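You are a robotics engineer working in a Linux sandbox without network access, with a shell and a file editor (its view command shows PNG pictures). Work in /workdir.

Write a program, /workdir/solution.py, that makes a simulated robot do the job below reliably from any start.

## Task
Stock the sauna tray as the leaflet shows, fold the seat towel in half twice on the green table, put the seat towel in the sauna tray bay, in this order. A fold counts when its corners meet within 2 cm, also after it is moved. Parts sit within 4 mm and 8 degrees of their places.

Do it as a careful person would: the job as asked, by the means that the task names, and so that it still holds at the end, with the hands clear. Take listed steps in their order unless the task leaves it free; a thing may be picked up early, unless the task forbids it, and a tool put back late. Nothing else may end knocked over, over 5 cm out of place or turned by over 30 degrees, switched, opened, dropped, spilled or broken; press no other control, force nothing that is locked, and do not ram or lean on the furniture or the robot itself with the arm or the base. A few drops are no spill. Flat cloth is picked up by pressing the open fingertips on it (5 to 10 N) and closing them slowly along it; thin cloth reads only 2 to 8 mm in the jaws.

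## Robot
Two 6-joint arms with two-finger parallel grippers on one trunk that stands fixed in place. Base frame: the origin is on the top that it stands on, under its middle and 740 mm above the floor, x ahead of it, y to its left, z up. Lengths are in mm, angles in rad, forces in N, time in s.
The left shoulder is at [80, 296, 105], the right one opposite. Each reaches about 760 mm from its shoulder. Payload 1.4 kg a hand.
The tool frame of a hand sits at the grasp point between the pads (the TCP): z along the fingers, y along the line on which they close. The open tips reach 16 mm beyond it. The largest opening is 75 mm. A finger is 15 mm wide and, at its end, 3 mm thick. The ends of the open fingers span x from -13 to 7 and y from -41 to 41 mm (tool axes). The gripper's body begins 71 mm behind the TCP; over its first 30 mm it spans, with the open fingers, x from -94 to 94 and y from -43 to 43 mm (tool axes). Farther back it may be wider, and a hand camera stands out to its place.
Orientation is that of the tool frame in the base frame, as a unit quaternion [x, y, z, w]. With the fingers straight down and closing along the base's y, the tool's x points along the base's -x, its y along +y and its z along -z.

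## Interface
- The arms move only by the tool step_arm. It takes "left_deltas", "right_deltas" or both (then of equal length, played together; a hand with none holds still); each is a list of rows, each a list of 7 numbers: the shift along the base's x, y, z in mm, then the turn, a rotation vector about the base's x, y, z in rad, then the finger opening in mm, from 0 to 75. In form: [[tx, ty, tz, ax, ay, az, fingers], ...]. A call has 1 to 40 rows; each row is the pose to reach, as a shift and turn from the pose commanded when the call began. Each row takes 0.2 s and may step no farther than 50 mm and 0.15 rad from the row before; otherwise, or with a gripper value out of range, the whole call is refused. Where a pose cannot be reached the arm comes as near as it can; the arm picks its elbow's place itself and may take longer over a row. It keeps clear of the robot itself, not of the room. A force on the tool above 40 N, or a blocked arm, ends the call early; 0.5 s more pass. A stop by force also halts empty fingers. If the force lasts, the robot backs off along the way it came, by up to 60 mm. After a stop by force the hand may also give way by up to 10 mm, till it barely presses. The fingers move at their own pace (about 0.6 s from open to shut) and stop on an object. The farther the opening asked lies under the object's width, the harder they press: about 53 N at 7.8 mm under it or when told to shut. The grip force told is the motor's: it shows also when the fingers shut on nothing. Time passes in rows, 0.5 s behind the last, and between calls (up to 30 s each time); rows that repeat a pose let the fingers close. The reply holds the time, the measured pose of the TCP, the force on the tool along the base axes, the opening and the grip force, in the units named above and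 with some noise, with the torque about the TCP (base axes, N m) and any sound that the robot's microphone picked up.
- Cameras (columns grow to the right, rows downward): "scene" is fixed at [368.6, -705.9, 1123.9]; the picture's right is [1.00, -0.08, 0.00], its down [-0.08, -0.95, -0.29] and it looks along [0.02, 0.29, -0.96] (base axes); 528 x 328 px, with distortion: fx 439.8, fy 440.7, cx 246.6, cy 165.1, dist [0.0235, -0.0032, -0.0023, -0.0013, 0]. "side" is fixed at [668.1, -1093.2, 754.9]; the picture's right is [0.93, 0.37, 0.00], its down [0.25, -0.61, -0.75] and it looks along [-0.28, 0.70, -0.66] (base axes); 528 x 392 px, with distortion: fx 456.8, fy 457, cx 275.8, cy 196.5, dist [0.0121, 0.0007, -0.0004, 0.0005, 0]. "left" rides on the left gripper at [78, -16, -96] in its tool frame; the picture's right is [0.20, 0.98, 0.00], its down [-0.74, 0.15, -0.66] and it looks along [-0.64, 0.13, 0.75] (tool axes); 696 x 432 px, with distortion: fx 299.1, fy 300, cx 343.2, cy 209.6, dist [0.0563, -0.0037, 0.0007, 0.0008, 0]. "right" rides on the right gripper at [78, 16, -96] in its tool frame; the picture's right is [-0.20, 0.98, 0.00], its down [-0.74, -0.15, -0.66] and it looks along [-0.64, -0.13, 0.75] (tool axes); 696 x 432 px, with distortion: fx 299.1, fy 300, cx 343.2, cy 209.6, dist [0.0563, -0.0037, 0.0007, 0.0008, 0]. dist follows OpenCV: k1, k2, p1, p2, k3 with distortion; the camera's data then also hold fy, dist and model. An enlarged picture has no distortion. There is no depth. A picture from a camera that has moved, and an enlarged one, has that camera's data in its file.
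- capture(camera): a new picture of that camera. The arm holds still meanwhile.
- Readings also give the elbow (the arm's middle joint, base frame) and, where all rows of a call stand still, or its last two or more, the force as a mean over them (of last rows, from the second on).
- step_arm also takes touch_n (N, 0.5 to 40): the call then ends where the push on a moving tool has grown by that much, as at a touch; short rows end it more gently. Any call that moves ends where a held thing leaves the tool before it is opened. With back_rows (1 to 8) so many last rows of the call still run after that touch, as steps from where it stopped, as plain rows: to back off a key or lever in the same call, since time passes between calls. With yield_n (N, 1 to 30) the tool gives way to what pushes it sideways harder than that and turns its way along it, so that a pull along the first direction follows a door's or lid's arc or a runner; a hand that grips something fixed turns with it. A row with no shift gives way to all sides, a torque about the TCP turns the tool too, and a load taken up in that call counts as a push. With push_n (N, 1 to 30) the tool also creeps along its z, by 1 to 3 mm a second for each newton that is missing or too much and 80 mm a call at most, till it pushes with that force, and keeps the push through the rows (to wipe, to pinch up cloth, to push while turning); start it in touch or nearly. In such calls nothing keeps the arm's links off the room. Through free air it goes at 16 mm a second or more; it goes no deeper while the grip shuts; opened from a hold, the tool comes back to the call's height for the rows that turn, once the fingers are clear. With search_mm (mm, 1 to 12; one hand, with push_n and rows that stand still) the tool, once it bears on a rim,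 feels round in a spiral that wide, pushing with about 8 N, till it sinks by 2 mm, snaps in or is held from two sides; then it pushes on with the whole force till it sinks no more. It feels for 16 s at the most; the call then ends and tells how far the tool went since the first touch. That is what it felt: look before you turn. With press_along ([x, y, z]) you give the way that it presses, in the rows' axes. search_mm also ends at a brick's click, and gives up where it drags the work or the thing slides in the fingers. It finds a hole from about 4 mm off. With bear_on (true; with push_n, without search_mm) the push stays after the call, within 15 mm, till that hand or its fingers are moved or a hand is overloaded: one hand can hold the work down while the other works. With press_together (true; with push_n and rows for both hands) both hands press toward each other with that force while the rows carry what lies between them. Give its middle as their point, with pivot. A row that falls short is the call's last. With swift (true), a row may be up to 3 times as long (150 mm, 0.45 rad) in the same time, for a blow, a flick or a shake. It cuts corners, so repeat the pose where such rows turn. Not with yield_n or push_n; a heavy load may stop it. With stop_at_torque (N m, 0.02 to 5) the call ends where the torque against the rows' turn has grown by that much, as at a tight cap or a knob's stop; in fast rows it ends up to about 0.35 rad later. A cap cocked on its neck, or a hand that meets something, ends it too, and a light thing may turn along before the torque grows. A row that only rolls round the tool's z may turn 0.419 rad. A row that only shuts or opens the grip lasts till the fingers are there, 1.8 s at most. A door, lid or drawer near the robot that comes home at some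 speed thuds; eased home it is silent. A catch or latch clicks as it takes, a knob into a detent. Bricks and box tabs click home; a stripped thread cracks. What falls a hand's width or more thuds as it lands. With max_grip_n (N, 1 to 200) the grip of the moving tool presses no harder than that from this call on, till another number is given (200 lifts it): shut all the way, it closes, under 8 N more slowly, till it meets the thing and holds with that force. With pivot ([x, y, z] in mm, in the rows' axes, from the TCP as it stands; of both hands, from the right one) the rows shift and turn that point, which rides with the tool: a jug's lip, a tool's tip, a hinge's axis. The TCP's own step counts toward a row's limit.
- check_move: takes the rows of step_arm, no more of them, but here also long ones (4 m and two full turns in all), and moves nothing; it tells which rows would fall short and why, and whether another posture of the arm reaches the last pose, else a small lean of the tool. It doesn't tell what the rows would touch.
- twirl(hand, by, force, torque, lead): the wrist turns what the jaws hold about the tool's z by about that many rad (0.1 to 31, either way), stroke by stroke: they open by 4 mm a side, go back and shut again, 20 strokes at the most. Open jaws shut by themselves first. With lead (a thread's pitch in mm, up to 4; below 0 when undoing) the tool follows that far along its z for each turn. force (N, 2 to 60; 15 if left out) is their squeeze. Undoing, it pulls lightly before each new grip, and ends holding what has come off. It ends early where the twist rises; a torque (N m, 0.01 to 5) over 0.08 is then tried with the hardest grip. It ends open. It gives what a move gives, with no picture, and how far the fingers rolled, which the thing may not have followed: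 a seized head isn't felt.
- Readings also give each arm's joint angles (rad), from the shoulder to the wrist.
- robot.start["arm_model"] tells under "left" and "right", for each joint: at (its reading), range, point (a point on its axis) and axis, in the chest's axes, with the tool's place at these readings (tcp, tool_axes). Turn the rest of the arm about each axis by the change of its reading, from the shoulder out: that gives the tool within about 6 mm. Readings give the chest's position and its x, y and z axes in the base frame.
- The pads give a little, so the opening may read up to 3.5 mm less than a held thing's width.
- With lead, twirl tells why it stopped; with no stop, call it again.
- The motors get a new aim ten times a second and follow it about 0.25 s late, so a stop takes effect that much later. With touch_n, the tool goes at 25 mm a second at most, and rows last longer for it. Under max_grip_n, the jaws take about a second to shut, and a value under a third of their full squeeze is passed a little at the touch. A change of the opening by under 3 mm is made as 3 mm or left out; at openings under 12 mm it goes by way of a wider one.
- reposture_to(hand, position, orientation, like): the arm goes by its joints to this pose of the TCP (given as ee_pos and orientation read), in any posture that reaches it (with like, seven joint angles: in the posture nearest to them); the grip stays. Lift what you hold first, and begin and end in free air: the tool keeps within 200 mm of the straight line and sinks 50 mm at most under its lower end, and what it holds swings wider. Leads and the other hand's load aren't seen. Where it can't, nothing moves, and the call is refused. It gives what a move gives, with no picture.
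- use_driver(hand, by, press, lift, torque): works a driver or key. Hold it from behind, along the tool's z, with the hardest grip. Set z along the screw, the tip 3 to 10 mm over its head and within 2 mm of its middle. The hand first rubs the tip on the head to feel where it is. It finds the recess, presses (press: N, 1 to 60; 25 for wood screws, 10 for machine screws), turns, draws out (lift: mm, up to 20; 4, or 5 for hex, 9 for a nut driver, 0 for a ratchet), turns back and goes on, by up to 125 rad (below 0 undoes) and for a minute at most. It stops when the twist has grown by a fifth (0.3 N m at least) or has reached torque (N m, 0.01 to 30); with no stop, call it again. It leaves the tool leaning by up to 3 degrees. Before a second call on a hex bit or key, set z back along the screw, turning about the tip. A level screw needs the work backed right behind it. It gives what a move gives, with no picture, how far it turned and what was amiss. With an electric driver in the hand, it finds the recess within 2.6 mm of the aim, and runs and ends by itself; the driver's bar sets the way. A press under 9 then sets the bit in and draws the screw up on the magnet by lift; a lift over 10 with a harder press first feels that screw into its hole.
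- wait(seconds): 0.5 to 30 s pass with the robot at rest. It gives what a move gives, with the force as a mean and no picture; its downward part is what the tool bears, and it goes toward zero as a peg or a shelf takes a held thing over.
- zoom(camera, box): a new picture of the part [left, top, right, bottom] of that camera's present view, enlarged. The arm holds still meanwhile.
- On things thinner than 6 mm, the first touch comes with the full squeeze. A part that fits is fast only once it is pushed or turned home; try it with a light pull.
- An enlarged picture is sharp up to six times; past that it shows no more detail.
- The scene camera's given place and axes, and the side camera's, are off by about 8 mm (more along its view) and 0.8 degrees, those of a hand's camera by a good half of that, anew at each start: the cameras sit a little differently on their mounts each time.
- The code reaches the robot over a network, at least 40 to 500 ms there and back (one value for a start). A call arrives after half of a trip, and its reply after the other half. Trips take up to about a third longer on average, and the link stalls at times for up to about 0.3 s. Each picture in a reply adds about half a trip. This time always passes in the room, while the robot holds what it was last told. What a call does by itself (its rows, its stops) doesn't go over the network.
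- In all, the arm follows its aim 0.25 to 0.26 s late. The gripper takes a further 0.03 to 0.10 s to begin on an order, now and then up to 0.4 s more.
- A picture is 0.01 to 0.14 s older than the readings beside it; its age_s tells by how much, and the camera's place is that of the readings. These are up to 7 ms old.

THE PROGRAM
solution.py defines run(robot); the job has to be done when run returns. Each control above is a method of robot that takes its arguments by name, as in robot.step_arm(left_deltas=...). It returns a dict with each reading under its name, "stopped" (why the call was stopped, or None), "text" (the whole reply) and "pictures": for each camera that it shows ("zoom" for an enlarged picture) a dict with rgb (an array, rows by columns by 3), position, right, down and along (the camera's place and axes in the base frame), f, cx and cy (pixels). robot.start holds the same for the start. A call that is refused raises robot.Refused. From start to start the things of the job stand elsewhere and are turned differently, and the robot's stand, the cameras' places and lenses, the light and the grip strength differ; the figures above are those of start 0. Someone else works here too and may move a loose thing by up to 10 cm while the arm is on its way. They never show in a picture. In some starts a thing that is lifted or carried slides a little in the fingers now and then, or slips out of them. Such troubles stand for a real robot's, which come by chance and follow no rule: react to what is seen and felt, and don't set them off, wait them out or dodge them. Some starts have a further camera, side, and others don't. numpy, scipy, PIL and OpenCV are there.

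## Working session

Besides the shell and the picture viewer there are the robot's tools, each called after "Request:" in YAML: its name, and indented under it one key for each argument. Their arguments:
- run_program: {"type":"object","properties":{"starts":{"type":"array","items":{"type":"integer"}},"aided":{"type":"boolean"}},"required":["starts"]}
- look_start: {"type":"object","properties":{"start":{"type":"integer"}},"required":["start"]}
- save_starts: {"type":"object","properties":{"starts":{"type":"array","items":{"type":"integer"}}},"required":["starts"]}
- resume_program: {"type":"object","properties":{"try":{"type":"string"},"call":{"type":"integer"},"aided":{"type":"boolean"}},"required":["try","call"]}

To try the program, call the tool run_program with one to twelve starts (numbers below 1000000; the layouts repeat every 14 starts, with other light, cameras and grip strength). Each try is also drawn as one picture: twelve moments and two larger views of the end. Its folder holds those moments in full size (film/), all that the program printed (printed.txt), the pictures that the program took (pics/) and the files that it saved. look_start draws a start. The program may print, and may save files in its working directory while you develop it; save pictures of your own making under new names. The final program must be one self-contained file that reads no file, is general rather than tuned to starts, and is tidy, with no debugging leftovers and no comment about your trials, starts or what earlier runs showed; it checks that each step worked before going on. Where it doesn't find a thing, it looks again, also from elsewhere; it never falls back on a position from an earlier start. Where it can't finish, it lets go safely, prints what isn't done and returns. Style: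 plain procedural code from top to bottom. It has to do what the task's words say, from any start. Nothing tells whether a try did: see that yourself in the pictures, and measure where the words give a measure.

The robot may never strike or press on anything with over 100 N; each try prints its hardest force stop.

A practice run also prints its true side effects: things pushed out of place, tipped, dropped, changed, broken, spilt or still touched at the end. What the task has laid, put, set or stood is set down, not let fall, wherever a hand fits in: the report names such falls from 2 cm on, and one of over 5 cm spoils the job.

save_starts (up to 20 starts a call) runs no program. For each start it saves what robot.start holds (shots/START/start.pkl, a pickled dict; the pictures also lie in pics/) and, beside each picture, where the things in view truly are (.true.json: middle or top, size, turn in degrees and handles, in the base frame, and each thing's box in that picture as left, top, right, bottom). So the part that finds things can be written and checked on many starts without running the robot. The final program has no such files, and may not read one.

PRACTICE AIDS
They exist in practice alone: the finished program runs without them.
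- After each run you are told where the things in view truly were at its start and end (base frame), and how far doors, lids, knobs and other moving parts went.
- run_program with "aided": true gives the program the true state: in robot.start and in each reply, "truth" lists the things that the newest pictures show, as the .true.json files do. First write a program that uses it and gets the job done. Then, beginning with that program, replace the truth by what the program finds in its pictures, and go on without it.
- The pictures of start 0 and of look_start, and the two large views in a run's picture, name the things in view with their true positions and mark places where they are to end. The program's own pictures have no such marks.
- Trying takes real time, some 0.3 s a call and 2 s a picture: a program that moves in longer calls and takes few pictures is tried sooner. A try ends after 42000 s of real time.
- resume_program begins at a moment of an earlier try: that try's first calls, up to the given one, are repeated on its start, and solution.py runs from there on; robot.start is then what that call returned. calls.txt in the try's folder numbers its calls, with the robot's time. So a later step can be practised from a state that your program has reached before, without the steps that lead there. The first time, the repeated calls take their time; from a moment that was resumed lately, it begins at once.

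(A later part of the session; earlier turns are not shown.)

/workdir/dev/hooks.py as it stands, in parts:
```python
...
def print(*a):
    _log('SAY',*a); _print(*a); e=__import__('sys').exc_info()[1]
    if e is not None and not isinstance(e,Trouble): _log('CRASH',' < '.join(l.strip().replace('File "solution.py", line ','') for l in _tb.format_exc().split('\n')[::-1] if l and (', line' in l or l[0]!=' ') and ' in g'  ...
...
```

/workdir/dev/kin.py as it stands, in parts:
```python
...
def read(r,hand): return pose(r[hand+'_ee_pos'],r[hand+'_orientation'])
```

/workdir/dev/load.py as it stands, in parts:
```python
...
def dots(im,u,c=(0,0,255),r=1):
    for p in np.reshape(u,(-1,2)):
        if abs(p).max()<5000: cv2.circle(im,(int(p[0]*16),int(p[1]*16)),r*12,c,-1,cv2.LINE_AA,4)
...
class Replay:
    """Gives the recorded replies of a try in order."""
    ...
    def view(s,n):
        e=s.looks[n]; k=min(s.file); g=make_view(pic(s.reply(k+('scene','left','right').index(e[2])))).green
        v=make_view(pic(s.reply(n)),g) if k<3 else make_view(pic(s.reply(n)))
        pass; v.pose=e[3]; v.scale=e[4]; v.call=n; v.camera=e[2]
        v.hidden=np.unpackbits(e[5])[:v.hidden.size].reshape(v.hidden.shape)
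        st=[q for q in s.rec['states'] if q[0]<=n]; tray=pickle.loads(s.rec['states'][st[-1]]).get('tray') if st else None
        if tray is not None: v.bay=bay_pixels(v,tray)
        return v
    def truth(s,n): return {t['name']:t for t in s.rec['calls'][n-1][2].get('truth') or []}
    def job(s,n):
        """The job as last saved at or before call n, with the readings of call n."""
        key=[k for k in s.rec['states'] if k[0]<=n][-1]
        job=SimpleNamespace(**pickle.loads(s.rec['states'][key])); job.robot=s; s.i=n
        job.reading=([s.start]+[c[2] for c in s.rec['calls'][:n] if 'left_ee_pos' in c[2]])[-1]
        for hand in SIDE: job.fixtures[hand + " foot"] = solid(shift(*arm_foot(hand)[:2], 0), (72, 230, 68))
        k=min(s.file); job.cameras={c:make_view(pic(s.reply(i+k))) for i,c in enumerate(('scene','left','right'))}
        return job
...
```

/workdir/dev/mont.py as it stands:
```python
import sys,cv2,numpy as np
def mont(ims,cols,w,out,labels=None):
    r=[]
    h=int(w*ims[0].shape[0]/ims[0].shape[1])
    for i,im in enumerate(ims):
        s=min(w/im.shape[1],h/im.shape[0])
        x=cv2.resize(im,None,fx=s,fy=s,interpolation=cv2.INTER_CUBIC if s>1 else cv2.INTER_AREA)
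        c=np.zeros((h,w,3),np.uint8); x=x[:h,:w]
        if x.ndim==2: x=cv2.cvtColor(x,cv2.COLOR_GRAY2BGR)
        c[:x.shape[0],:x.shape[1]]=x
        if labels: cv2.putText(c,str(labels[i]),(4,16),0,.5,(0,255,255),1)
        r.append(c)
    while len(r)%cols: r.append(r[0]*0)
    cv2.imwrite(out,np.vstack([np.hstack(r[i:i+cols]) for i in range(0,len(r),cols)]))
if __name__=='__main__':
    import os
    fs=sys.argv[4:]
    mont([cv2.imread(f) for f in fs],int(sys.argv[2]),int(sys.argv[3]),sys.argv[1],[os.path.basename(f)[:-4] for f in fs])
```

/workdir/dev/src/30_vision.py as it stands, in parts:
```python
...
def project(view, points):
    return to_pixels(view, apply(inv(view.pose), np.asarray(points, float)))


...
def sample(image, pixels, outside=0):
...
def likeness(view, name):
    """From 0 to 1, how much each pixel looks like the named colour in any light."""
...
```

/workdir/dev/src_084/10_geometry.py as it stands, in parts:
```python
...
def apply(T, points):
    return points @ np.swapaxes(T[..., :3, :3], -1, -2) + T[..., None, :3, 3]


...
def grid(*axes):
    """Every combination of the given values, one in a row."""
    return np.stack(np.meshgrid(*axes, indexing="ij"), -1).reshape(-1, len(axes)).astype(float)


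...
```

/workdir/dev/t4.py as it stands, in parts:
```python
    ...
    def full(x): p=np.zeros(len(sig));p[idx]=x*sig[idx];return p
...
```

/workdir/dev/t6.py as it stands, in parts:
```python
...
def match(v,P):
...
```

View /workdir/tmp/m.png

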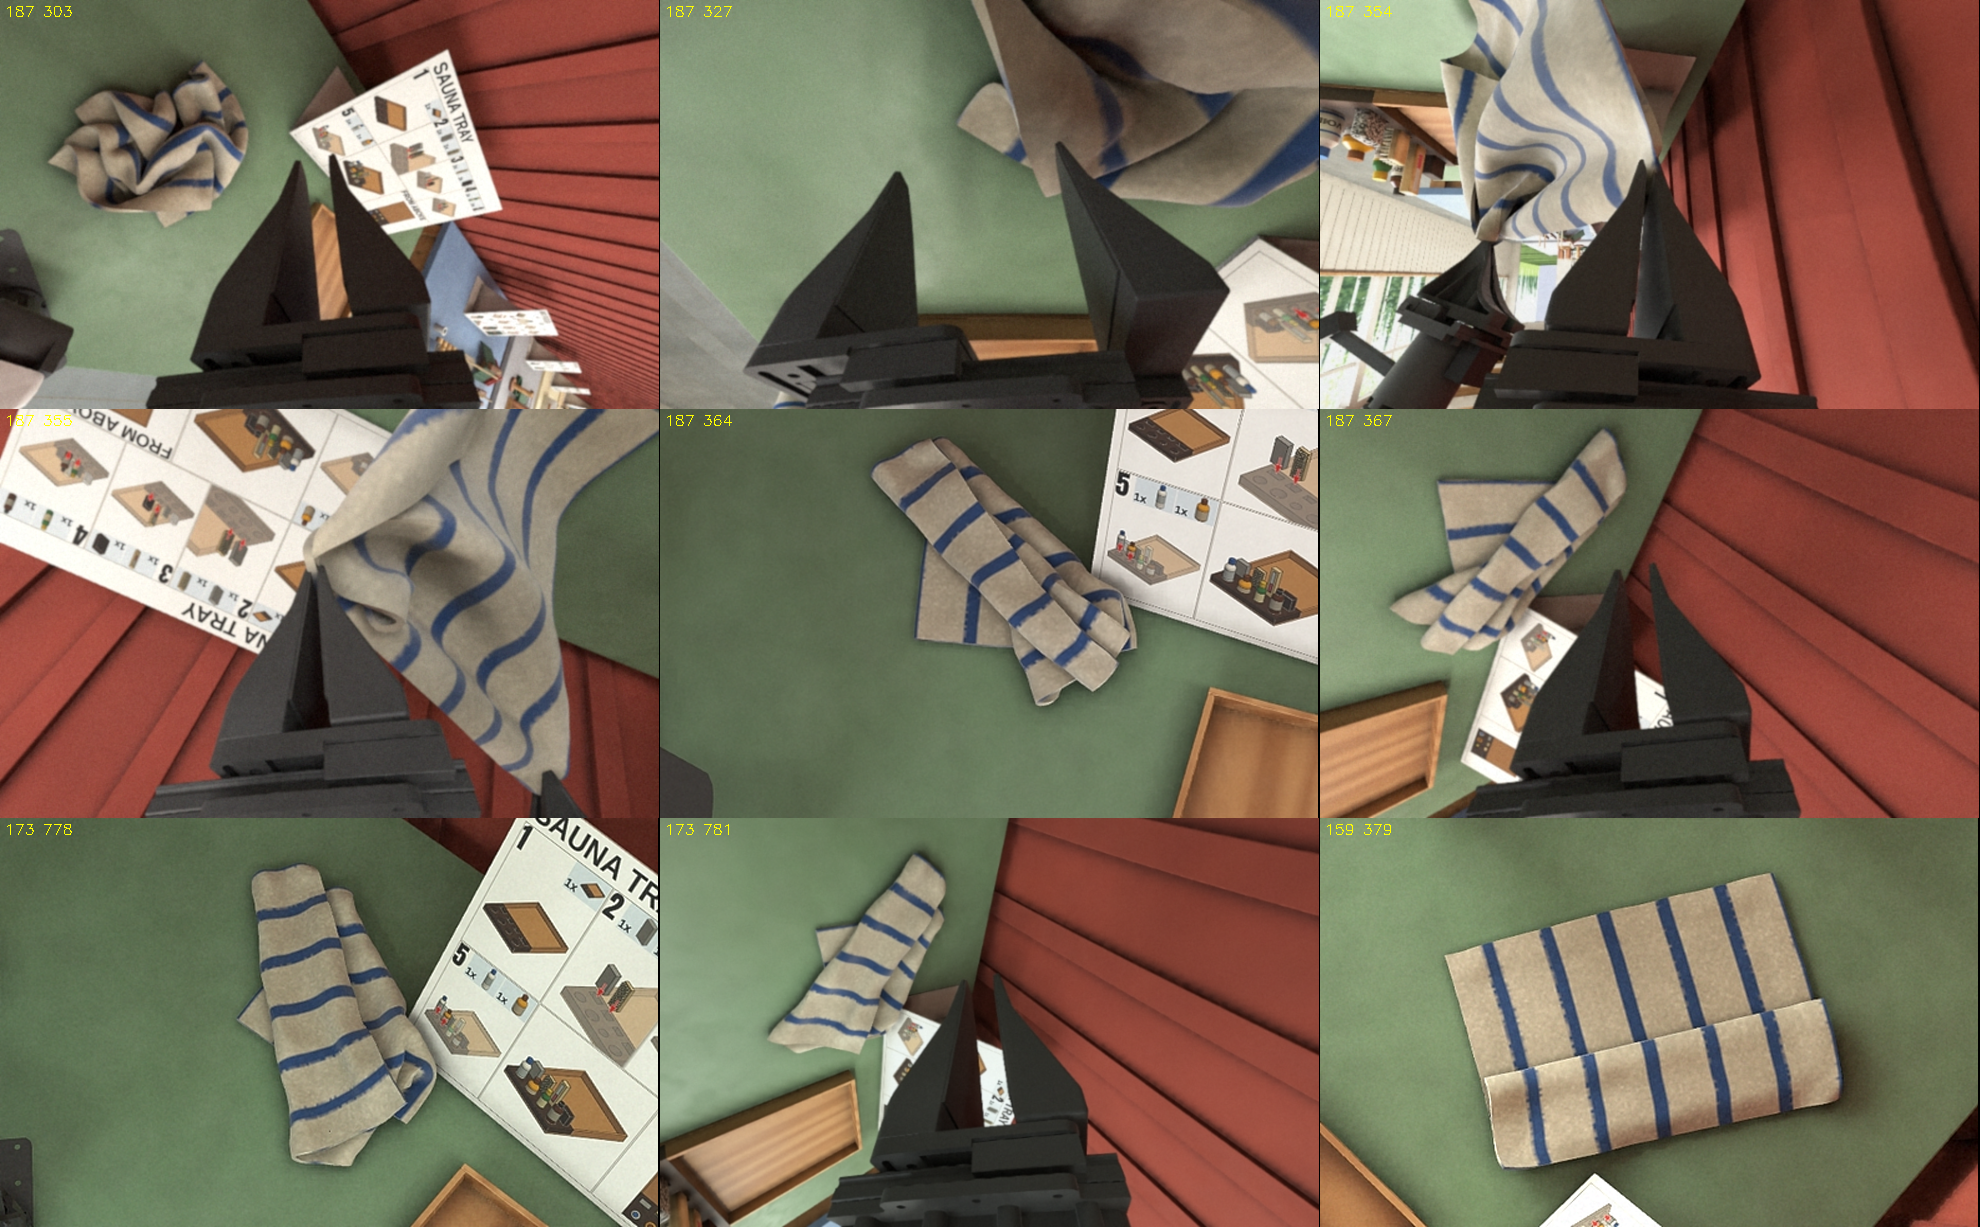

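```bash
cd /workdir; cat > dev/t157.py <<'EOF'
exec(open('/workdir/dev/load.py').read())
import re
ims=[];labs=[]
for d in sorted(glob.glob('/workdir/runs/084_*/rec.pkl')):
    run=d.split('/')[3]; R=Replay(run); L=open(d[:-7]+'log.txt').read().split('\n')
    for i,l in enumerate(L):
        m=re.match(r'(\d+) t\d+ STRETCH (\d+)',l)
        if not m: continue
        n=int(m[1]); job=R.job(n)
        es=[e for e in R.rec['events'] if e[0]=='outline' and n<e[1]<=n+3]
        if es:
            p=apply(inv(job.desk),es[0][2][:,:3]); t=R.truth(es[0][1]).get('seat towel'); C=apply(inv(job.desk),np.array(t['own_corners']))
            print(run,n,m[2],'minx %.0f'%p[:,0].min(),'left %.0f right %.0f'%(p[p[:,1]>80,0].min(initial=999),p[p[:,1]<-80,0].min(initial=999)), np.round(C[C[:,2].argsort()[:2]]).tolist())
            im=np.full((500,500,3),255,np.uint8); P=lambda q:np.c_[250-q[:,1],500-q[:,0]]
            dots(im,P(p[es[0][2][:,3]>.5]),(0,0,255));dots(im,P(p[es[0][2][:,3]<=.5]),(255,0,0));dots(im,P(C),(0,150,0),5);cv2.line(im,(0,300),(500,300),(0,0,0)); ims.append(im); labs.append(run[9:]+' %d'%n)
mont(ims,5,380,'/workdir/tmp/m.png',labs)
EOF
python dev/t157.py
```

```text
084_start181 391 305 minx 135 left 168 right 135 [[87.0, 151.0, 3.0], [101.0, -185.0, 3.0]]
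084_start185 403 305 minx 112 left 183 right 112 [[85.0, 153.0, 3.0], [100.0, -182.0, 3.0]]
084_start186 487 311 minx 137 left 177 right 137 [[88.0, 168.0, 3.0], [104.0, -167.0, 3.0]]
084_start187 352 309 minx 167 left 242 right 224 [[158.0, 21.0, 3.0], [266.0, -86.0, 94.0]]
084_start187 423 285 minx 243 left 276 right 264 [[338.0, -90.0, 3.0], [331.0, 81.0, 37.0]]
084_start187 920 313 minx 242 left 242 right 999 [[236.0, 123.0, 27.0], [291.0, -198.0, 79.0]]
084_start187 1141 205 minx 164 left 164 right 999 [[154.0, 111.0, 3.0], [305.0, -189.0, 105.0]]
084_start189 342 304 minx 153 left 188 right 153 [[86.0, 160.0, 3.0], [95.0, -174.0, 3.0]]
084_start189 527 222 minx 184 left 185 right 358 [[108.0, 53.0, 3.0], [287.0, 16.0, 97.0]]
084_start189 589 300 minx 242 left 331 right 271 [[240.0, -1.0, 7.0], [265.0, 10.0, 167.0]]
084_start189 650 195 minx 184 left 185 right 999 [[162.0, 100.0, 3.0], [318.0, 1.0, 117.0]]
084_start189 718 272 minx 352 left 360 right 999 [[327.0, -90.0, 3.0], [271.0, 67.0, 181.0]]
084_start191 786 314 minx 106 left 192 right 106 [[69.0, 133.0, 3.0], [105.0, -199.0, 3.0]]
084_start191 1087 256 minx 233 left 284 right 999 [[154.0, -89.0, 18.0], [261.0, 213.0, 108.0]]
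```

View /workdir/tmp/m.png

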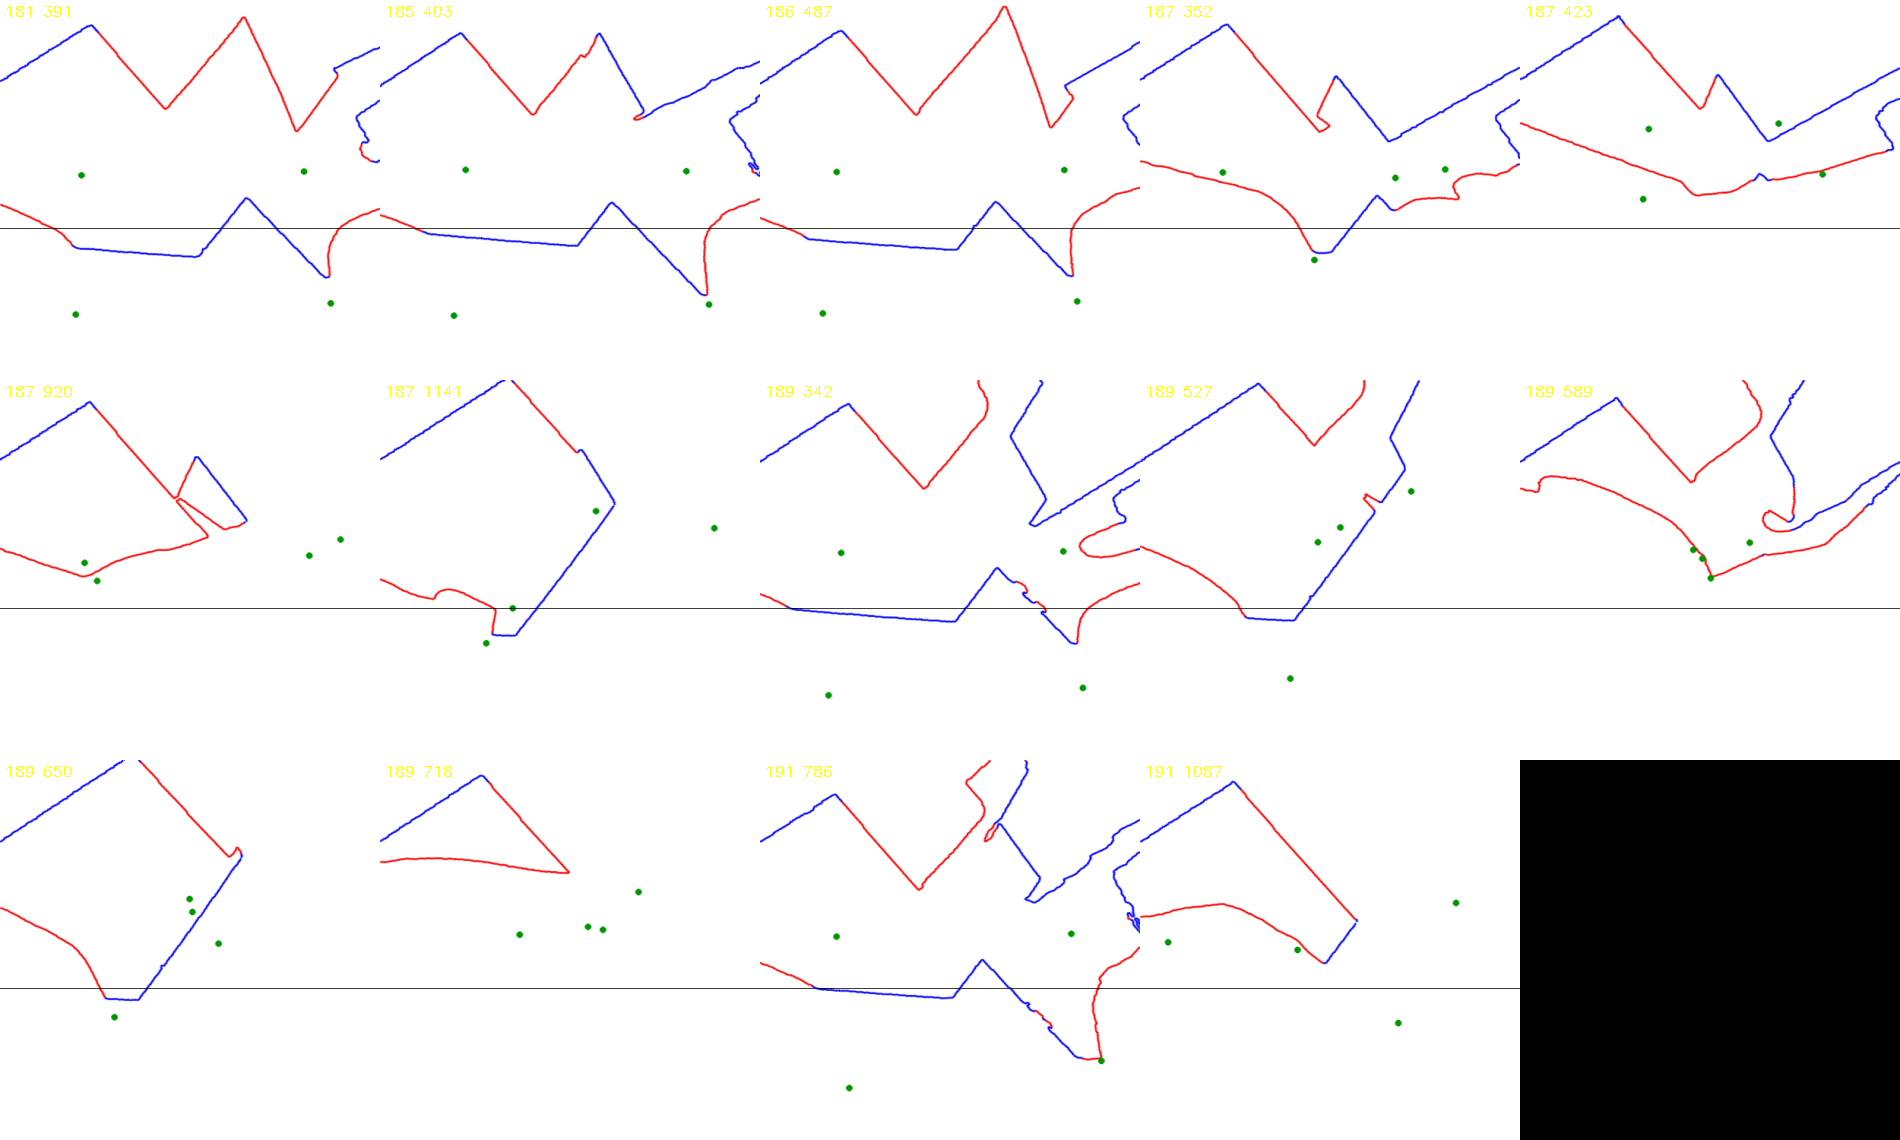

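```bash
cd /workdir; sed -n 1,135p dev/src/30_vision.py; cat > dev/t157.py <<'EOF'
exec(open('/workdir/dev/load.py').read())
import re
for d in sorted(glob.glob('/workdir/runs/084_*/rec.pkl')):
    run=d.split('/')[3]; R=Replay(run); L=open(d[:-7]+'log.txt').read().split('\n')
    for i,l in enumerate(L):
        m=re.match(r'(\d+) t\d+ STRETCH (\d+)',l)
        if not m or int(m[1])+2 not in R.looks: continue
        n=int(m[1]); job=R.job(n)
        places = apply(job.desk, grid(np.arange(160, 241, 10), np.arange(-120, 121, 10), [0]))
        V=[R.view(n+k) for k in (2,3) if n+k in R.looks]
        print(run,n,m[2],[ '%.2f %.2f'%(sample(np.float32(v.bare),project(v,places)).mean(),sample(np.float32(likeness(v,'table')>0.6),project(v,places)).mean()) for v in V])
EOF
python dev/t157.py
```

```text
# ---------------------------------------------------------------- pictures

def patches(mask, size):
    """The mask's separate patches that are at least so many pixels wide, numbered from 1."""
    return cv2.connectedComponents(cv2.morphologyEx(np.uint8(mask), cv2.MORPH_OPEN, np.ones((size, size))), connectivity=4)[1]


def bare_table(rgb, colour):
    """The pixels of the table: its green, and the glare or shade into which that fades without an edge."""
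    red, blue, light = cv2.split(colour)
    shade = np.minimum(light, 0)
    green = (red + blue < 0.24 - 0.08 * shade) & (red < 0.12 - 0.08 * shade) & (rgb[..., 0] < 240)
    slopes = np.gradient(cv2.GaussianBlur(colour * np.float32([2, 2, 1]), (0, 0), 1.2), axis=(0, 1))
    labels = patches(norm(np.dstack(slopes), axis=2) < 0.03, 5)
    share = np.bincount(labels.ravel(), green.ravel()) / np.bincount(labels.ravel())
    return green | (labels > 0) & (share[labels] > 0.4)


def make_view(picture, green=None):
    """A picture without distortion, with its lens, its given pose and its colours relative to the table's.

    The table's colour is looked for near the given green, or else among the greenest of the picture's dull greens.
    """
    lens = np.array([[picture["f"], 0, picture["cx"]], [0, picture.get("fy", picture["f"]), picture["cy"]], [0, 0, 1]])
    rgb, hidden = picture["rgb"].astype(np.float32), np.zeros(picture["rgb"].shape[:2], np.uint8)
    if "dist" in picture:
        maps = cv2.initUndistortRectifyMap(lens, np.array(picture["dist"], float), None, lens, hidden.shape[::-1], cv2.CV_32FC1)
        rgb = cv2.remap(rgb, *maps, cv2.INTER_LINEAR, borderMode=cv2.BORDER_REPLICATE)
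        hidden = cv2.remap(hidden, *maps, cv2.INTER_NEAREST, borderValue=1)
    rgb = cv2.GaussianBlur(rgb, (0, 0), 0.7)
    pose = shift(*picture["position"])
    pose[:3, :3] = Rotation.from_matrix(np.array([picture["right"], picture["down"], picture["along"]]).T).as_matrix()
    log = np.log(rgb + 8)
    colour = np.dstack([log[..., 0] - log[..., 1], log[..., 2] - log[..., 1], log.mean(2)])
    samples = colour[::3, ::3]
    if green is None:
        green = np.quantile(samples[(norm(samples[..., :2] - [-0.1, -0.28], axis=2) < 0.18) & (samples[..., 2] > 3.6)], 0.1, axis=0)
    for reach in (0.13, 0.13, 0.08):
        table = (norm(samples[..., :2] - green[:2], axis=2) < reach) & (samples[..., 2] > 3.6)
        green = np.median(samples[table], 0) if table.mean() > 0.02 else np.float32(green)
    return SimpleNamespace(rgb=rgb, lens=lens, pose=pose, green=green, colour=colour - green, size=np.array(rgb.shape[1::-1]),
                           hidden=hidden, bare=bare_table(rgb, colour - green), bay=hidden < 0, floor=-np.inf, likeness={},
                           scale=lens[0, 0] / (abs(pose[2, 3]) + 100))


def to_pixels(view, points):
    """Pixels of points that are given in the camera's frame."""
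    return points[..., :2] / np.maximum(points[..., 2:], 1) * view.lens.diagonal()[:2] + view.lens[:2, 2]


def project(view, points):
    return to_pixels(view, apply(inv(view.pose), np.asarray(points, float)))


def unproject(view, pixels, height):
    """Where the pixels' rays meet a level plane."""
    flat = (np.asarray(pixels, float) - view.lens[:2, 2]) / view.lens.diagonal()[:2]
    rays = np.concatenate([flat, np.ones_like(flat[..., :1])], -1) @ view.pose[:3, :3].T
    return view.pose[:3, 3] + rays * (height - view.pose[2, 3]) / np.minimum(rays[..., 2:], -1e-3)


def sample(image, pixels, outside=0):
    if not pixels.size:
        return np.zeros(pixels.shape[:-1] + image.shape[2:])
    rows = pixels.reshape(-1, pixels.shape[-2], 2).astype(np.float32)
    values = [cv2.remap(image, block, None, cv2.INTER_LINEAR, borderValue=(outside,) * 4)
              for block in np.split(rows, range(30000, len(rows), 30000))]
    return np.concatenate(values).reshape(pixels.shape[:-1] + image.shape[2:])


def hide(view, points):
    """Mark the picture as covered by the convex body with these vertices."""
    local = apply(inv(view.pose), points)
    if (local[:, 2] > 5).sum() > 2:
        hull = cv2.convexHull(np.clip(to_pixels(view, local[local[:, 2] > 5]), -30000, 30000).astype(np.int32))
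        cv2.fillConvexPoly(view.hidden, hull, 1)
        cv2.polylines(view.hidden, [hull], True, 1, 3)


def bay_pixels(view, tray):
    """The pixels that show the bare floor of the tray's bay."""
    floor = SimpleNamespace(pose=view.pose, lens=view.lens, hidden=np.zeros_like(view.hidden))
    hide(floor, apply(tray, grid(*np.outer(BAY_SIZE, [-0.5, 0.5]), [TRAY_FLOOR]) + [*BAY_MIDDLE, 0]))
    wood = (floor.hidden > view.hidden) & (likeness(view, "tray") > 0.4)
    if not wood.any():
        return wood
    return wood & (norm((view.colour - np.median(view.colour[wood], 0)) / [0.16, 0.16, 0.42], axis=2) < 1)


def in_sight(view, pixels):
    return sample(view.hidden.astype(np.float32), pixels, 1) < 0.01


def roughness(view):
    """From 0 to 1, how speckled or ribbed the picture is within a few millimetres of each pixel."""
    light = np.uint8(np.clip(128 + 60 * view.colour[..., 2], 0, 255))
    size = 2 * int(min(4.5 * view.scale, 12)) + 1
    ripple = cv2.medianBlur(cv2.absdiff(light, cv2.medianBlur(light, size)), size)
    return np.clip((ripple.astype(np.float32) - 1) / 3, 0, 1)


def shaded_likeness(view, name):
    """The likeness to the named colour on an upright face, which may be turned away from the lamps."""
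    if name in PALE and (name, "shaded") not in view.likeness:
        off = (view.colour - np.float32(COLOURS[name]) - SHADE) / np.float32([0.13, 0.09, 0.35])
        alike = 0.75 / (1 + ((off ** 2).sum(2) / 3) ** 2) * ~view.bare * np.float32(1 - 0.7 * view.bay)
        if name in ROUGH and view.scale > 0.7:
            alike *= 1 - 0.8 * abs(roughness(view) - ROUGH[name])
        view.likeness[name, "shaded"] = np.maximum(alike, likeness(view, name))
    return view.likeness.get((name, "shaded"), likeness(view, name))


def likeness(view, name):
    """From 0 to 1, how much each pixel looks like the named colour in any light."""
    if name not in view.likeness:
        target = np.array(COLOURS[name], np.float32)
        spread = 0.07 + 0.22 * norm(target[:2] - GREY)
        off = (view.colour - target) / np.float32([spread, spread, 0.5])
        off[..., 2] *= np.where((off[..., 2] < 0) & (target[2] > 0.2), 0.7, 1)
        if norm(target[:2] - GREY) < 0.2:
            off[..., 0] *= np.where(off[..., 0] > 0, 0.5, 1)
        view.likeness[name] = 1 / (1 + ((off ** 2).sum(2) / 3) ** 2)
        if name in ROUGH and view.scale > 0.7:
            view.likeness[name] *= 1 - 0.6 * abs(roughness(view) - ROUGH[name])
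        if name in PALE:
            view.likeness[name] = np.maximum(view.likeness[name], np.float32(0.7) * (view.rgb[..., :2].min(2) > 243))
        if name != "tray":
            view.likeness[name][view.bay] *= 0.3
    return view.likeness[name]


def colour_scores(view, thing, poses, thinning=1):
    """For each pose, how well the thing's colours are found inside its outline and not round it."""
084_start181 391 305 ['0.00 0.00', '0.00 0.00']
084_start185 403 305 ['0.00 0.14', '0.00 0.00']
084_start186 487 311 ['0.00 0.11', '0.00 0.00']
084_start187 352 309 ['0.08 0.11', '0.32 0.31']
084_start187 423 285 ['0.03 0.03', '0.57 0.57']
084_start187 555 263 ['0.01 0.01', '0.55 0.55']
084_start187 563 261 ['0.00 0.00', '0.51 0.51']
084_start187 838 304 ['0.07 0.07', '0.65 0.65']
084_start187 847 292 ['0.04 0.04', '0.56 0.56']
084_start187 920 313 ['0.09 0.09', '0.64 0.64']
084_start187 1141 205 ['0.00 0.00', '0.04 0.04']
084_start189 342 304 ['0.00 0.07', '0.00 0.00']
084_start189 527 222 ['0.00 0.00', '0.01 0.01']
084_start189 589 300 ['0.04 0.04', '0.51 0.51']
084_start189 650 195 ['0.00 0.00', '0.00 0.01']
084_start189 718 272 ['0.02 0.02', '0.44 0.44']
084_start189 1081 273 ['0.03 0.03', '0.47 0.47']
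084_start189 1090 287 ['0.03 0.03', '0.49 0.49']
084_start191 786 314 ['0.02 0.17', '0.00 0.09']
084_start191 1005 240 ['0.01 0.01', '0.33 0.33']
084_start191 1013 243 ['0.31 0.31', '0.03 0.03']
084_start191 1087 256 ['0.00 0.07', '0.33 0.33']
```

```bash
cd /workdir; sed -n '/^483 t883 STRETCH/,/^489/p' runs/084_start187/log.txt | cut -c1-140; grep -B14 "fell short" runs/084_start189/log.txt | cut -c1-140; sed -n 1,164p dev/src/40_arms.py
```

```text
483 t883 STRETCH
484 t886   step l 9 d -4.0 9.2 -4.4 at 207 1 410 F 4 -9 -3 gap 6.2 35.3  
484 t886   step r 9 d 6.2 -17.4 -2.9 at 228 -192 417 F -3 9 2 gap 3.4 46.7  
485 t888   step l 7 d -5.3 10.4 -6.8 at 207 3 406 F 4 -12 -3 gap 6.4 35.9  
485 t888   step r 7 d 1.6 -16.8 -2.2 at 229 -197 415 F -4 12 -0 gap 3.4 47.4  
486 t889   step l 4 d 3.2 -29.1 -3.5 at 207 3 408 F 5 -12 -3 gap 6.4 35.9  
486 t889   step r 4 d -8.7 25.1 0.8 at 230 -195 415 F -4 12 -0 gap 3.4 47.8  
486 t889 SAY Trying again: the left arm fell short of its goal.
486 t889 FREE_HANDS
486 t889 LAY_OUT
487 t890   step l 18 d -2.6 -2.8 -4.7 at 207 3 409 F 5 -14 0 gap 6.4 36.0  
487 t890   step r 18 d -3.5 -3.1 1.2 at 232 -196 416 F -3 13 0 gap 3.4 47.0  
487 t890 STRETCH
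488 t891   step l 6 d -5.8 12.0 -5.7 at 208 2 407 F 6 -15 -1 gap 6.4 36.4  
488 t891   step r 6 d -2.0 -16.0 -1.8 at 233 -201 414 F -5 16 2 gap 3.6 47.4  
489 t892   step l 10 d -8.2 14.9 -4.1 at 208 0 405 F 5 -15 0 gap 6.4 36.2  
796 t1591   step r 6 d 1.7 -13.7 -0.6 at 268 -297 404 F -0 2 -1 gap 3.6 56.0  
797 t1592   step l 5 d -3.7 14.1 -2.2 at 189 107 400 F 1 -4 -2 gap 3.1 56.4  
797 t1592   step r 5 d 1.0 -13.0 0.5 at 270 -307 403 F 0 3 -1 gap 3.6 55.5  
798 t1594   step l 6 d -4.2 12.5 -1.7 at 186 112 403 F 2 -6 -1 gap 3.1 55.7  
798 t1594   step r 6 d 0.8 -14.6 1.2 at 272 -316 403 F -1 7 -0 gap 3.6 56.5  
799 t1596   step l 6 d -3.0 14.5 -4.1 at 185 119 406 F 3 -9 -0 gap 3.1 56.0  
799 t1596   step r 6 d 0.3 -13.0 2.1 at 276 -321 402 F -2 10 -1 gap 3.6 56.2  
800 t1598   step l 6 d -3.3 14.1 -7.5 at 186 124 404 F 3 -14 1 gap 3.1 56.6  
800 t1598   step r 6 d -2.5 -14.3 2.0 at 278 -326 401 F -2 13 1 gap 3.6 56.0  
801 t1599   step l 3 d 2.7 -21.0 -4.4 at 185 125 403 F 2 -12 1 gap 3.1 56.0  
801 t1599   step r 3 d -9.0 19.9 3.5 at 276 -323 403 F -2 11 -2 gap 3.6 56.2  
801 t1599 STRETCH 443
802 t1600   step l 15 d 200.4 -9.9 -123.6 at 184 126 399 F 3 -10 -1 gap 3.1 55.9  
802 t1600   step r 15 d 180.6 83.3 -122.1 at 273 -318 401 F -2 9 -1 gap 3.6 56.1  
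802 t1600 SAY Trying again: the left arm fell short of its goal.


# ---------------------------------------------------------------- the real arms and their cameras

class Trouble(Exception):
    """A step did not work."""


# A step also fails when a picture or a plan leaves nothing to reckon with.
SETBACKS = (Trouble, ValueError, LookupError, cv2.error)

# An arm's errors: offsets of its six joints, a shift of its foot, and a shift and turn of its camera about the fingers.
ERROR_SPREAD = np.repeat([0.012, 0.04, 4, 0.6, 0.005], 3)
MID_POSTURE = np.array([-0.2, 0.07, 1.73, 1.34, 1.57, -0.2])


def foot_shift(hand, errors):
    """The foot's shift, reckoned so that the joints' offsets leave the tool in place in the middle of its reach."""
    drift = links(hand, MID_POSTURE + errors[:6])[3] - links(hand, MID_POSTURE)[3]
    return shift(*errors[6:9] - drift[:3, 3])


def true_links(job, hand, q):
    errors = job.arms[hand].errors
    return foot_shift(hand, errors) @ np.array(links(hand, q + errors[:6]))


def joints_for(job, hand, T):
    """The joint readings at which the tool truly has this pose."""
    errors = job.arms[hand].errors
    return inverse_kinematics(hand, inv(foot_shift(hand, errors)) @ T) - errors[:6]


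def joints_now(job, hand):
    return np.delete(job.reading[hand + "_joint angles"], 2)


def tool_now(job, hand):
    return true_links(job, hand, joints_now(job, hand))[3]


def mount(job, hand):
    return to_pose(job.arms[hand].errors[9:]) @ job.arms[hand].mount


def gap(job, hand):
    return job.reading[hand + "_finger_gap"]


def holding(job):
    """Whether the right hand's opening still fits the part that it took."""
    return job.load is not None and job.load.width - 6 < gap(job, "right") < job.load.width + 3


def body_now(job, hand):
    """The convex pieces of an arm as it stands."""
    *arm, tool = true_links(job, hand, joints_now(job, hand))
    pieces = [moved(T, balls) for T, balls in zip(arm, LINK_SPHERES)] + [moved(shift(*arm_foot(hand)), FOOT_SPHERES)]
    return [moved(tool, balls) for balls in hand_spheres(hand, gap(job, hand))] + pieces


def play(job, paths, openings=None, **options):
    """Run paths of joint readings, one row for each posture. Gives why they were stopped, if they were."""
    count = len(next(iter(paths.values())))
    for first in range(0, count, 20):
        rows = {}
        for hand, path in paths.items():
            start, poses = links(hand, joints_now(job, hand))[3], links(hand, path[first:first + 20])[3]
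            fingers = np.broadcast_to((openings or {}).get(hand, job.arms[hand].opening), count)[first:first + 20]
            rows[hand] = np.c_[poses[:, :3, 3] - start[:3, 3], to_vector(poses @ inv(start))[:, 3:], fingers]
            job.arms[hand].opening = fingers[-1]
        lead = int(max(max(norm(row[0, :3]) / 48, norm(row[0, 3:6]) / 0.14) for row in rows.values()))
        ramp = np.c_[np.outer(np.arange(1, lead + 1) / (lead + 1), np.ones(6)), np.ones(lead)]
        deltas = {hand + "_deltas": np.vstack([ramp * row[0], row]).tolist() for hand, row in rows.items()}
        try:
            job.reading = job.robot.step_arm(**deltas, **options)
        except job.robot.Refused as refusal:
            raise Trouble(f"the robot refused a move ({refusal})") from None
        if job.load and not holding(job):
            raise Trouble(f"the {job.load.name} slipped in the fingers")
        if job.reading["stopped"]:
            return job.reading["stopped"]
    return None


def paced(paths, step):
    """The paths in as many even rows as it takes for no tool to go faster than step in a row."""
    length = 0
    for hand, path in paths.items():
        poses = links(hand, path)[3]
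        moves = to_vector(inv(poses[:-1]) @ poses[1:])
        turns = np.maximum(norm(moves[:, 3:], axis=1), 0.7 * abs(np.diff(path, axis=0)).max(1))
        length = np.maximum(length, np.maximum(norm(moves[:, :3], axis=1), 320 * turns) + 1e-6)
    along = np.r_[0, np.cumsum(length)]
    at = np.linspace(0, along[-1], int(along[-1] / step) + 2)[1:]
    return {hand: np.stack([np.interp(at, along, joint) for joint in path.T], 1) for hand, path in paths.items()}


def in_reach(path):
    return np.maximum(joint_room(path), joint_room(path + [0, 0, 0.2, 0, 0, 0])) > -0.02


def reachable(job, hand, poses):
    """The joint path through these tool poses."""
    path = joints_for(job, hand, poses)
    if not in_reach(path).all():
        raise Trouble(f"the {hand} hand can't reach along its way")
    return path


def straight(job, hand, *goals):
    """The joint path that takes the tool along straight lines through these poses."""
    corners = [tool_now(job, hand), *goals]
    return reachable(job, hand, np.vstack([blend(a, b, 12) for a, b in zip(corners, corners[1:])]))


def follow(job, paths, step=30, openings=None):
    """Go along joint paths on which nothing should be met."""
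    stopped = play(job, paced(paths, step), openings)
    if stopped:
        raise Trouble(f"the arm {stopped.split(';')[0]}")
    for hand, path in paths.items():
        if norm((true_links(job, hand, path[-1])[3] - tool_now(job, hand))[:3, 3]) > 30:
            raise Trouble(f"the {hand} arm fell short of its goal")


def settle(job, hand, goal, tolerance=0.8, tries=4):
    """Make up for the joints' friction till the tool stands at the goal."""
    for _ in range(tries):
        error = to_vector(inv(goal) @ tool_now(job, hand))
        if max(norm(error[:3]), 80 * norm(error[3:])) < tolerance:
            break
        follow(job, {hand: straight(job, hand, goal)}, 15)


def set_fingers(job, hand, openings, **options):
    openings = np.atleast_1d(openings)
    return play(job, {hand: np.tile(joints_now(job, hand), (len(openings), 1))}, {hand: openings}, **options)


def look(job, camera, points=None):
    """A view from a camera, enlarged on the points if there are any, with its true pose and the robot masked out."""
    whole = job.cameras[camera]
    if points is None:
        view = make_view(job.robot.capture(camera=camera)["pictures"][camera], whole.green)
    else:
        whole.pose = job.scene_pose if camera == "scene" else tool_now(job, camera) @ mount(job, camera)
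        pixels = np.clip(project(whole, points), 0, whole.size)
        half = whole.size / 2 * np.clip((np.ptp(pixels, axis=0) / whole.size).max(), 1 / 6, 1)
        middle = np.clip((pixels.min(0) + pixels.max(0)) / 2, half, whole.size - half)
        box = np.clip(np.r_[middle - half, middle + half], 0, np.tile(whole.size, 2)).tolist()
        view = make_view(job.robot.zoom(camera=camera, box=box)["pictures"]["zoom"], whole.green)
    view.pose = job.scene_pose if camera == "scene" else tool_now(job, camera) @ mount(job, camera)
    if points is not None:
        view.scale = view.lens[0, 0] / norm(np.mean(points, 0) - view.pose[:3, 3])
    directions = unit(grid(*[(-1, 0, 1)] * 3))
    for hand in SIDE:
        pieces = body_now(job, hand)
        for balls in pieces[:5] if hand == camera else pieces:
            margin = 1.5 if hand == camera else 10
            hide(view, (balls[:, None, :3] + (balls[:, None, 3:] + margin) * directions).reshape(-1, 3))
    if job.tray is not None:
        view.bay = bay_pixels(view, job.tray)
    return view
```

```bash
cd /workdir; python - <<'EOF'
import pickle
for run,ns in (('084_start187',[351,352,484,485,486,487]),('084_start189',[800,801,802])):
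    rec=pickle.load(open(f'runs/{run}/rec.pkl','rb'))
    for n in ns:
        c=rec['calls'][n-1]; print(n,[l for l in c[2]['text'].split('\n') if not l.startswith(('left_','right_','chest'))],c[2]['left_joint angles'],[round(x,1) for x in c[1]['left_deltas'][0]])
EOF
```

```text
351 ['t: 618.9', "left joints allow a turn about the tool's z of: [2.269, -1.92]", "right joints allow a turn about the tool's z of: [2.618, -1.396]"] [0.967, -0.199, 0.0, 0.986, 1.396, 1.454, 0.159] [-0.6, 2.7, -0.6, 0.0, 0.0, -0.0, 0.0]
352 ['t: 620.2', "left joints allow a turn about the tool's z of: [2.269, -1.92]", "right joints allow a turn about the tool's z of: [1.92, -1.571]"] [0.998, -0.099, 0.0, 0.88, 1.485, 1.477, 0.18] [0.7, -3.9, -0.8, 0.0, 0.0, 0.0, 0.0]
484 ['t: 885.5', "left joints allow a turn about the tool's z of: [2.269, -1.92]", "right joints allow a turn about the tool's z of: [3.316, -1.571]"] [1.04, 0.054, 0.0, 0.728, 1.417, 1.484, 0.232] [-0.5, 1.1, -0.7, -0.0, -0.0, -0.0, 0.0]
485 ['t: 887.7', "left joints allow a turn about the tool's z of: [0.0, -1.92]", "right joints allow a turn about the tool's z of: [2.618, -1.571]"] [1.033, 0.009, 0.0, 0.812, 1.368, 1.473, 0.218] [-0.6, 1.1, -0.7, 0.0, 0.0, -0.0, 0.0]
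486 ['t: 888.6', 'left hand out of reach, approached as far as the arm can: row 1 (row 1: joint 4 at its end (1 is at the shoulder); short by 4.0 mm and 0.035 rad)', "left joints allow a turn about the tool's z of: [2.269, -1.92]", "right joints allow a turn about the tool's z of: [2.094, -0.349]"] [1.033, 0.01, 0.0, 0.805, 1.372, 1.473, 0.218] [0.3, -3.4, -0.3, 0.0, 0.0, 0.0, 0.0]
487 ['t: 889.6', 'left hand out of reach, approached as far as the arm can: row 1 (row 1: joint 4 at its end (1 is at the shoulder); short by 6.0 mm and 0.035 rad)', 'right hand out of reach, approached as far as the arm can: row 1 (row 1: joint 4 at its end (1 is at the shoulder); short by 6.0 mm and 0.07 rad)', "left joints allow a turn about the tool's z of: [2.269, -1.92]", "right joints allow a turn about the tool's z of: [2.269, -0.349]"] [1.035, 0.014, 0.0, 0.798, 1.372, 1.471, 0.204] [-0.1, 0.0, 6.8, 0.0, -0.0, -0.0, 0.0]
800 ['t: 1598.2', "left joints allow a turn about the tool's z of: [0.0, 0.0]", "right joints allow a turn about the tool's z of: [3.665, -0.873]"] [0.791, -0.415, 0.0, 1.164, 1.384, 1.384, 0.073] [-0.4, 1.4, -0.5, 0.0, 0.0, 0.0, 0.0]
801 ['t: 1599.1', 'left hand out of reach, approached as far as the arm can: row 1 (row 1: joint 4 at its end (1 is at the shoulder); short by 4.0 mm and 0.052 rad)', "left joints allow a turn about the tool's z of: [2.443, -0.698]", "right joints allow a turn about the tool's z of: [3.665, -0.873]"] [0.791, -0.415, 0.0, 1.164, 1.388, 1.384, 0.073] [0.7, -5.0, -1.0, 0.0, 0.0, 0.0, 0.0]
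802 ['t: 1600.1', 'left hand out of reach, approached as far as the arm can: row 1 (row 1: joint 4 at its end (1 is at the shoulder); short by 6.0 mm and 0.052 rad)', "left joints allow a turn about the tool's z of: [2.443, -0.873]", "right joints allow a turn about the tool's z of: [3.665, -0.873]"] [0.812, -0.415, 0.0, 1.168, 1.401, 1.412, 0.073] [1.6, -7.8, -4.9, 0.1, 0.0, -0.0, 0.0]
```

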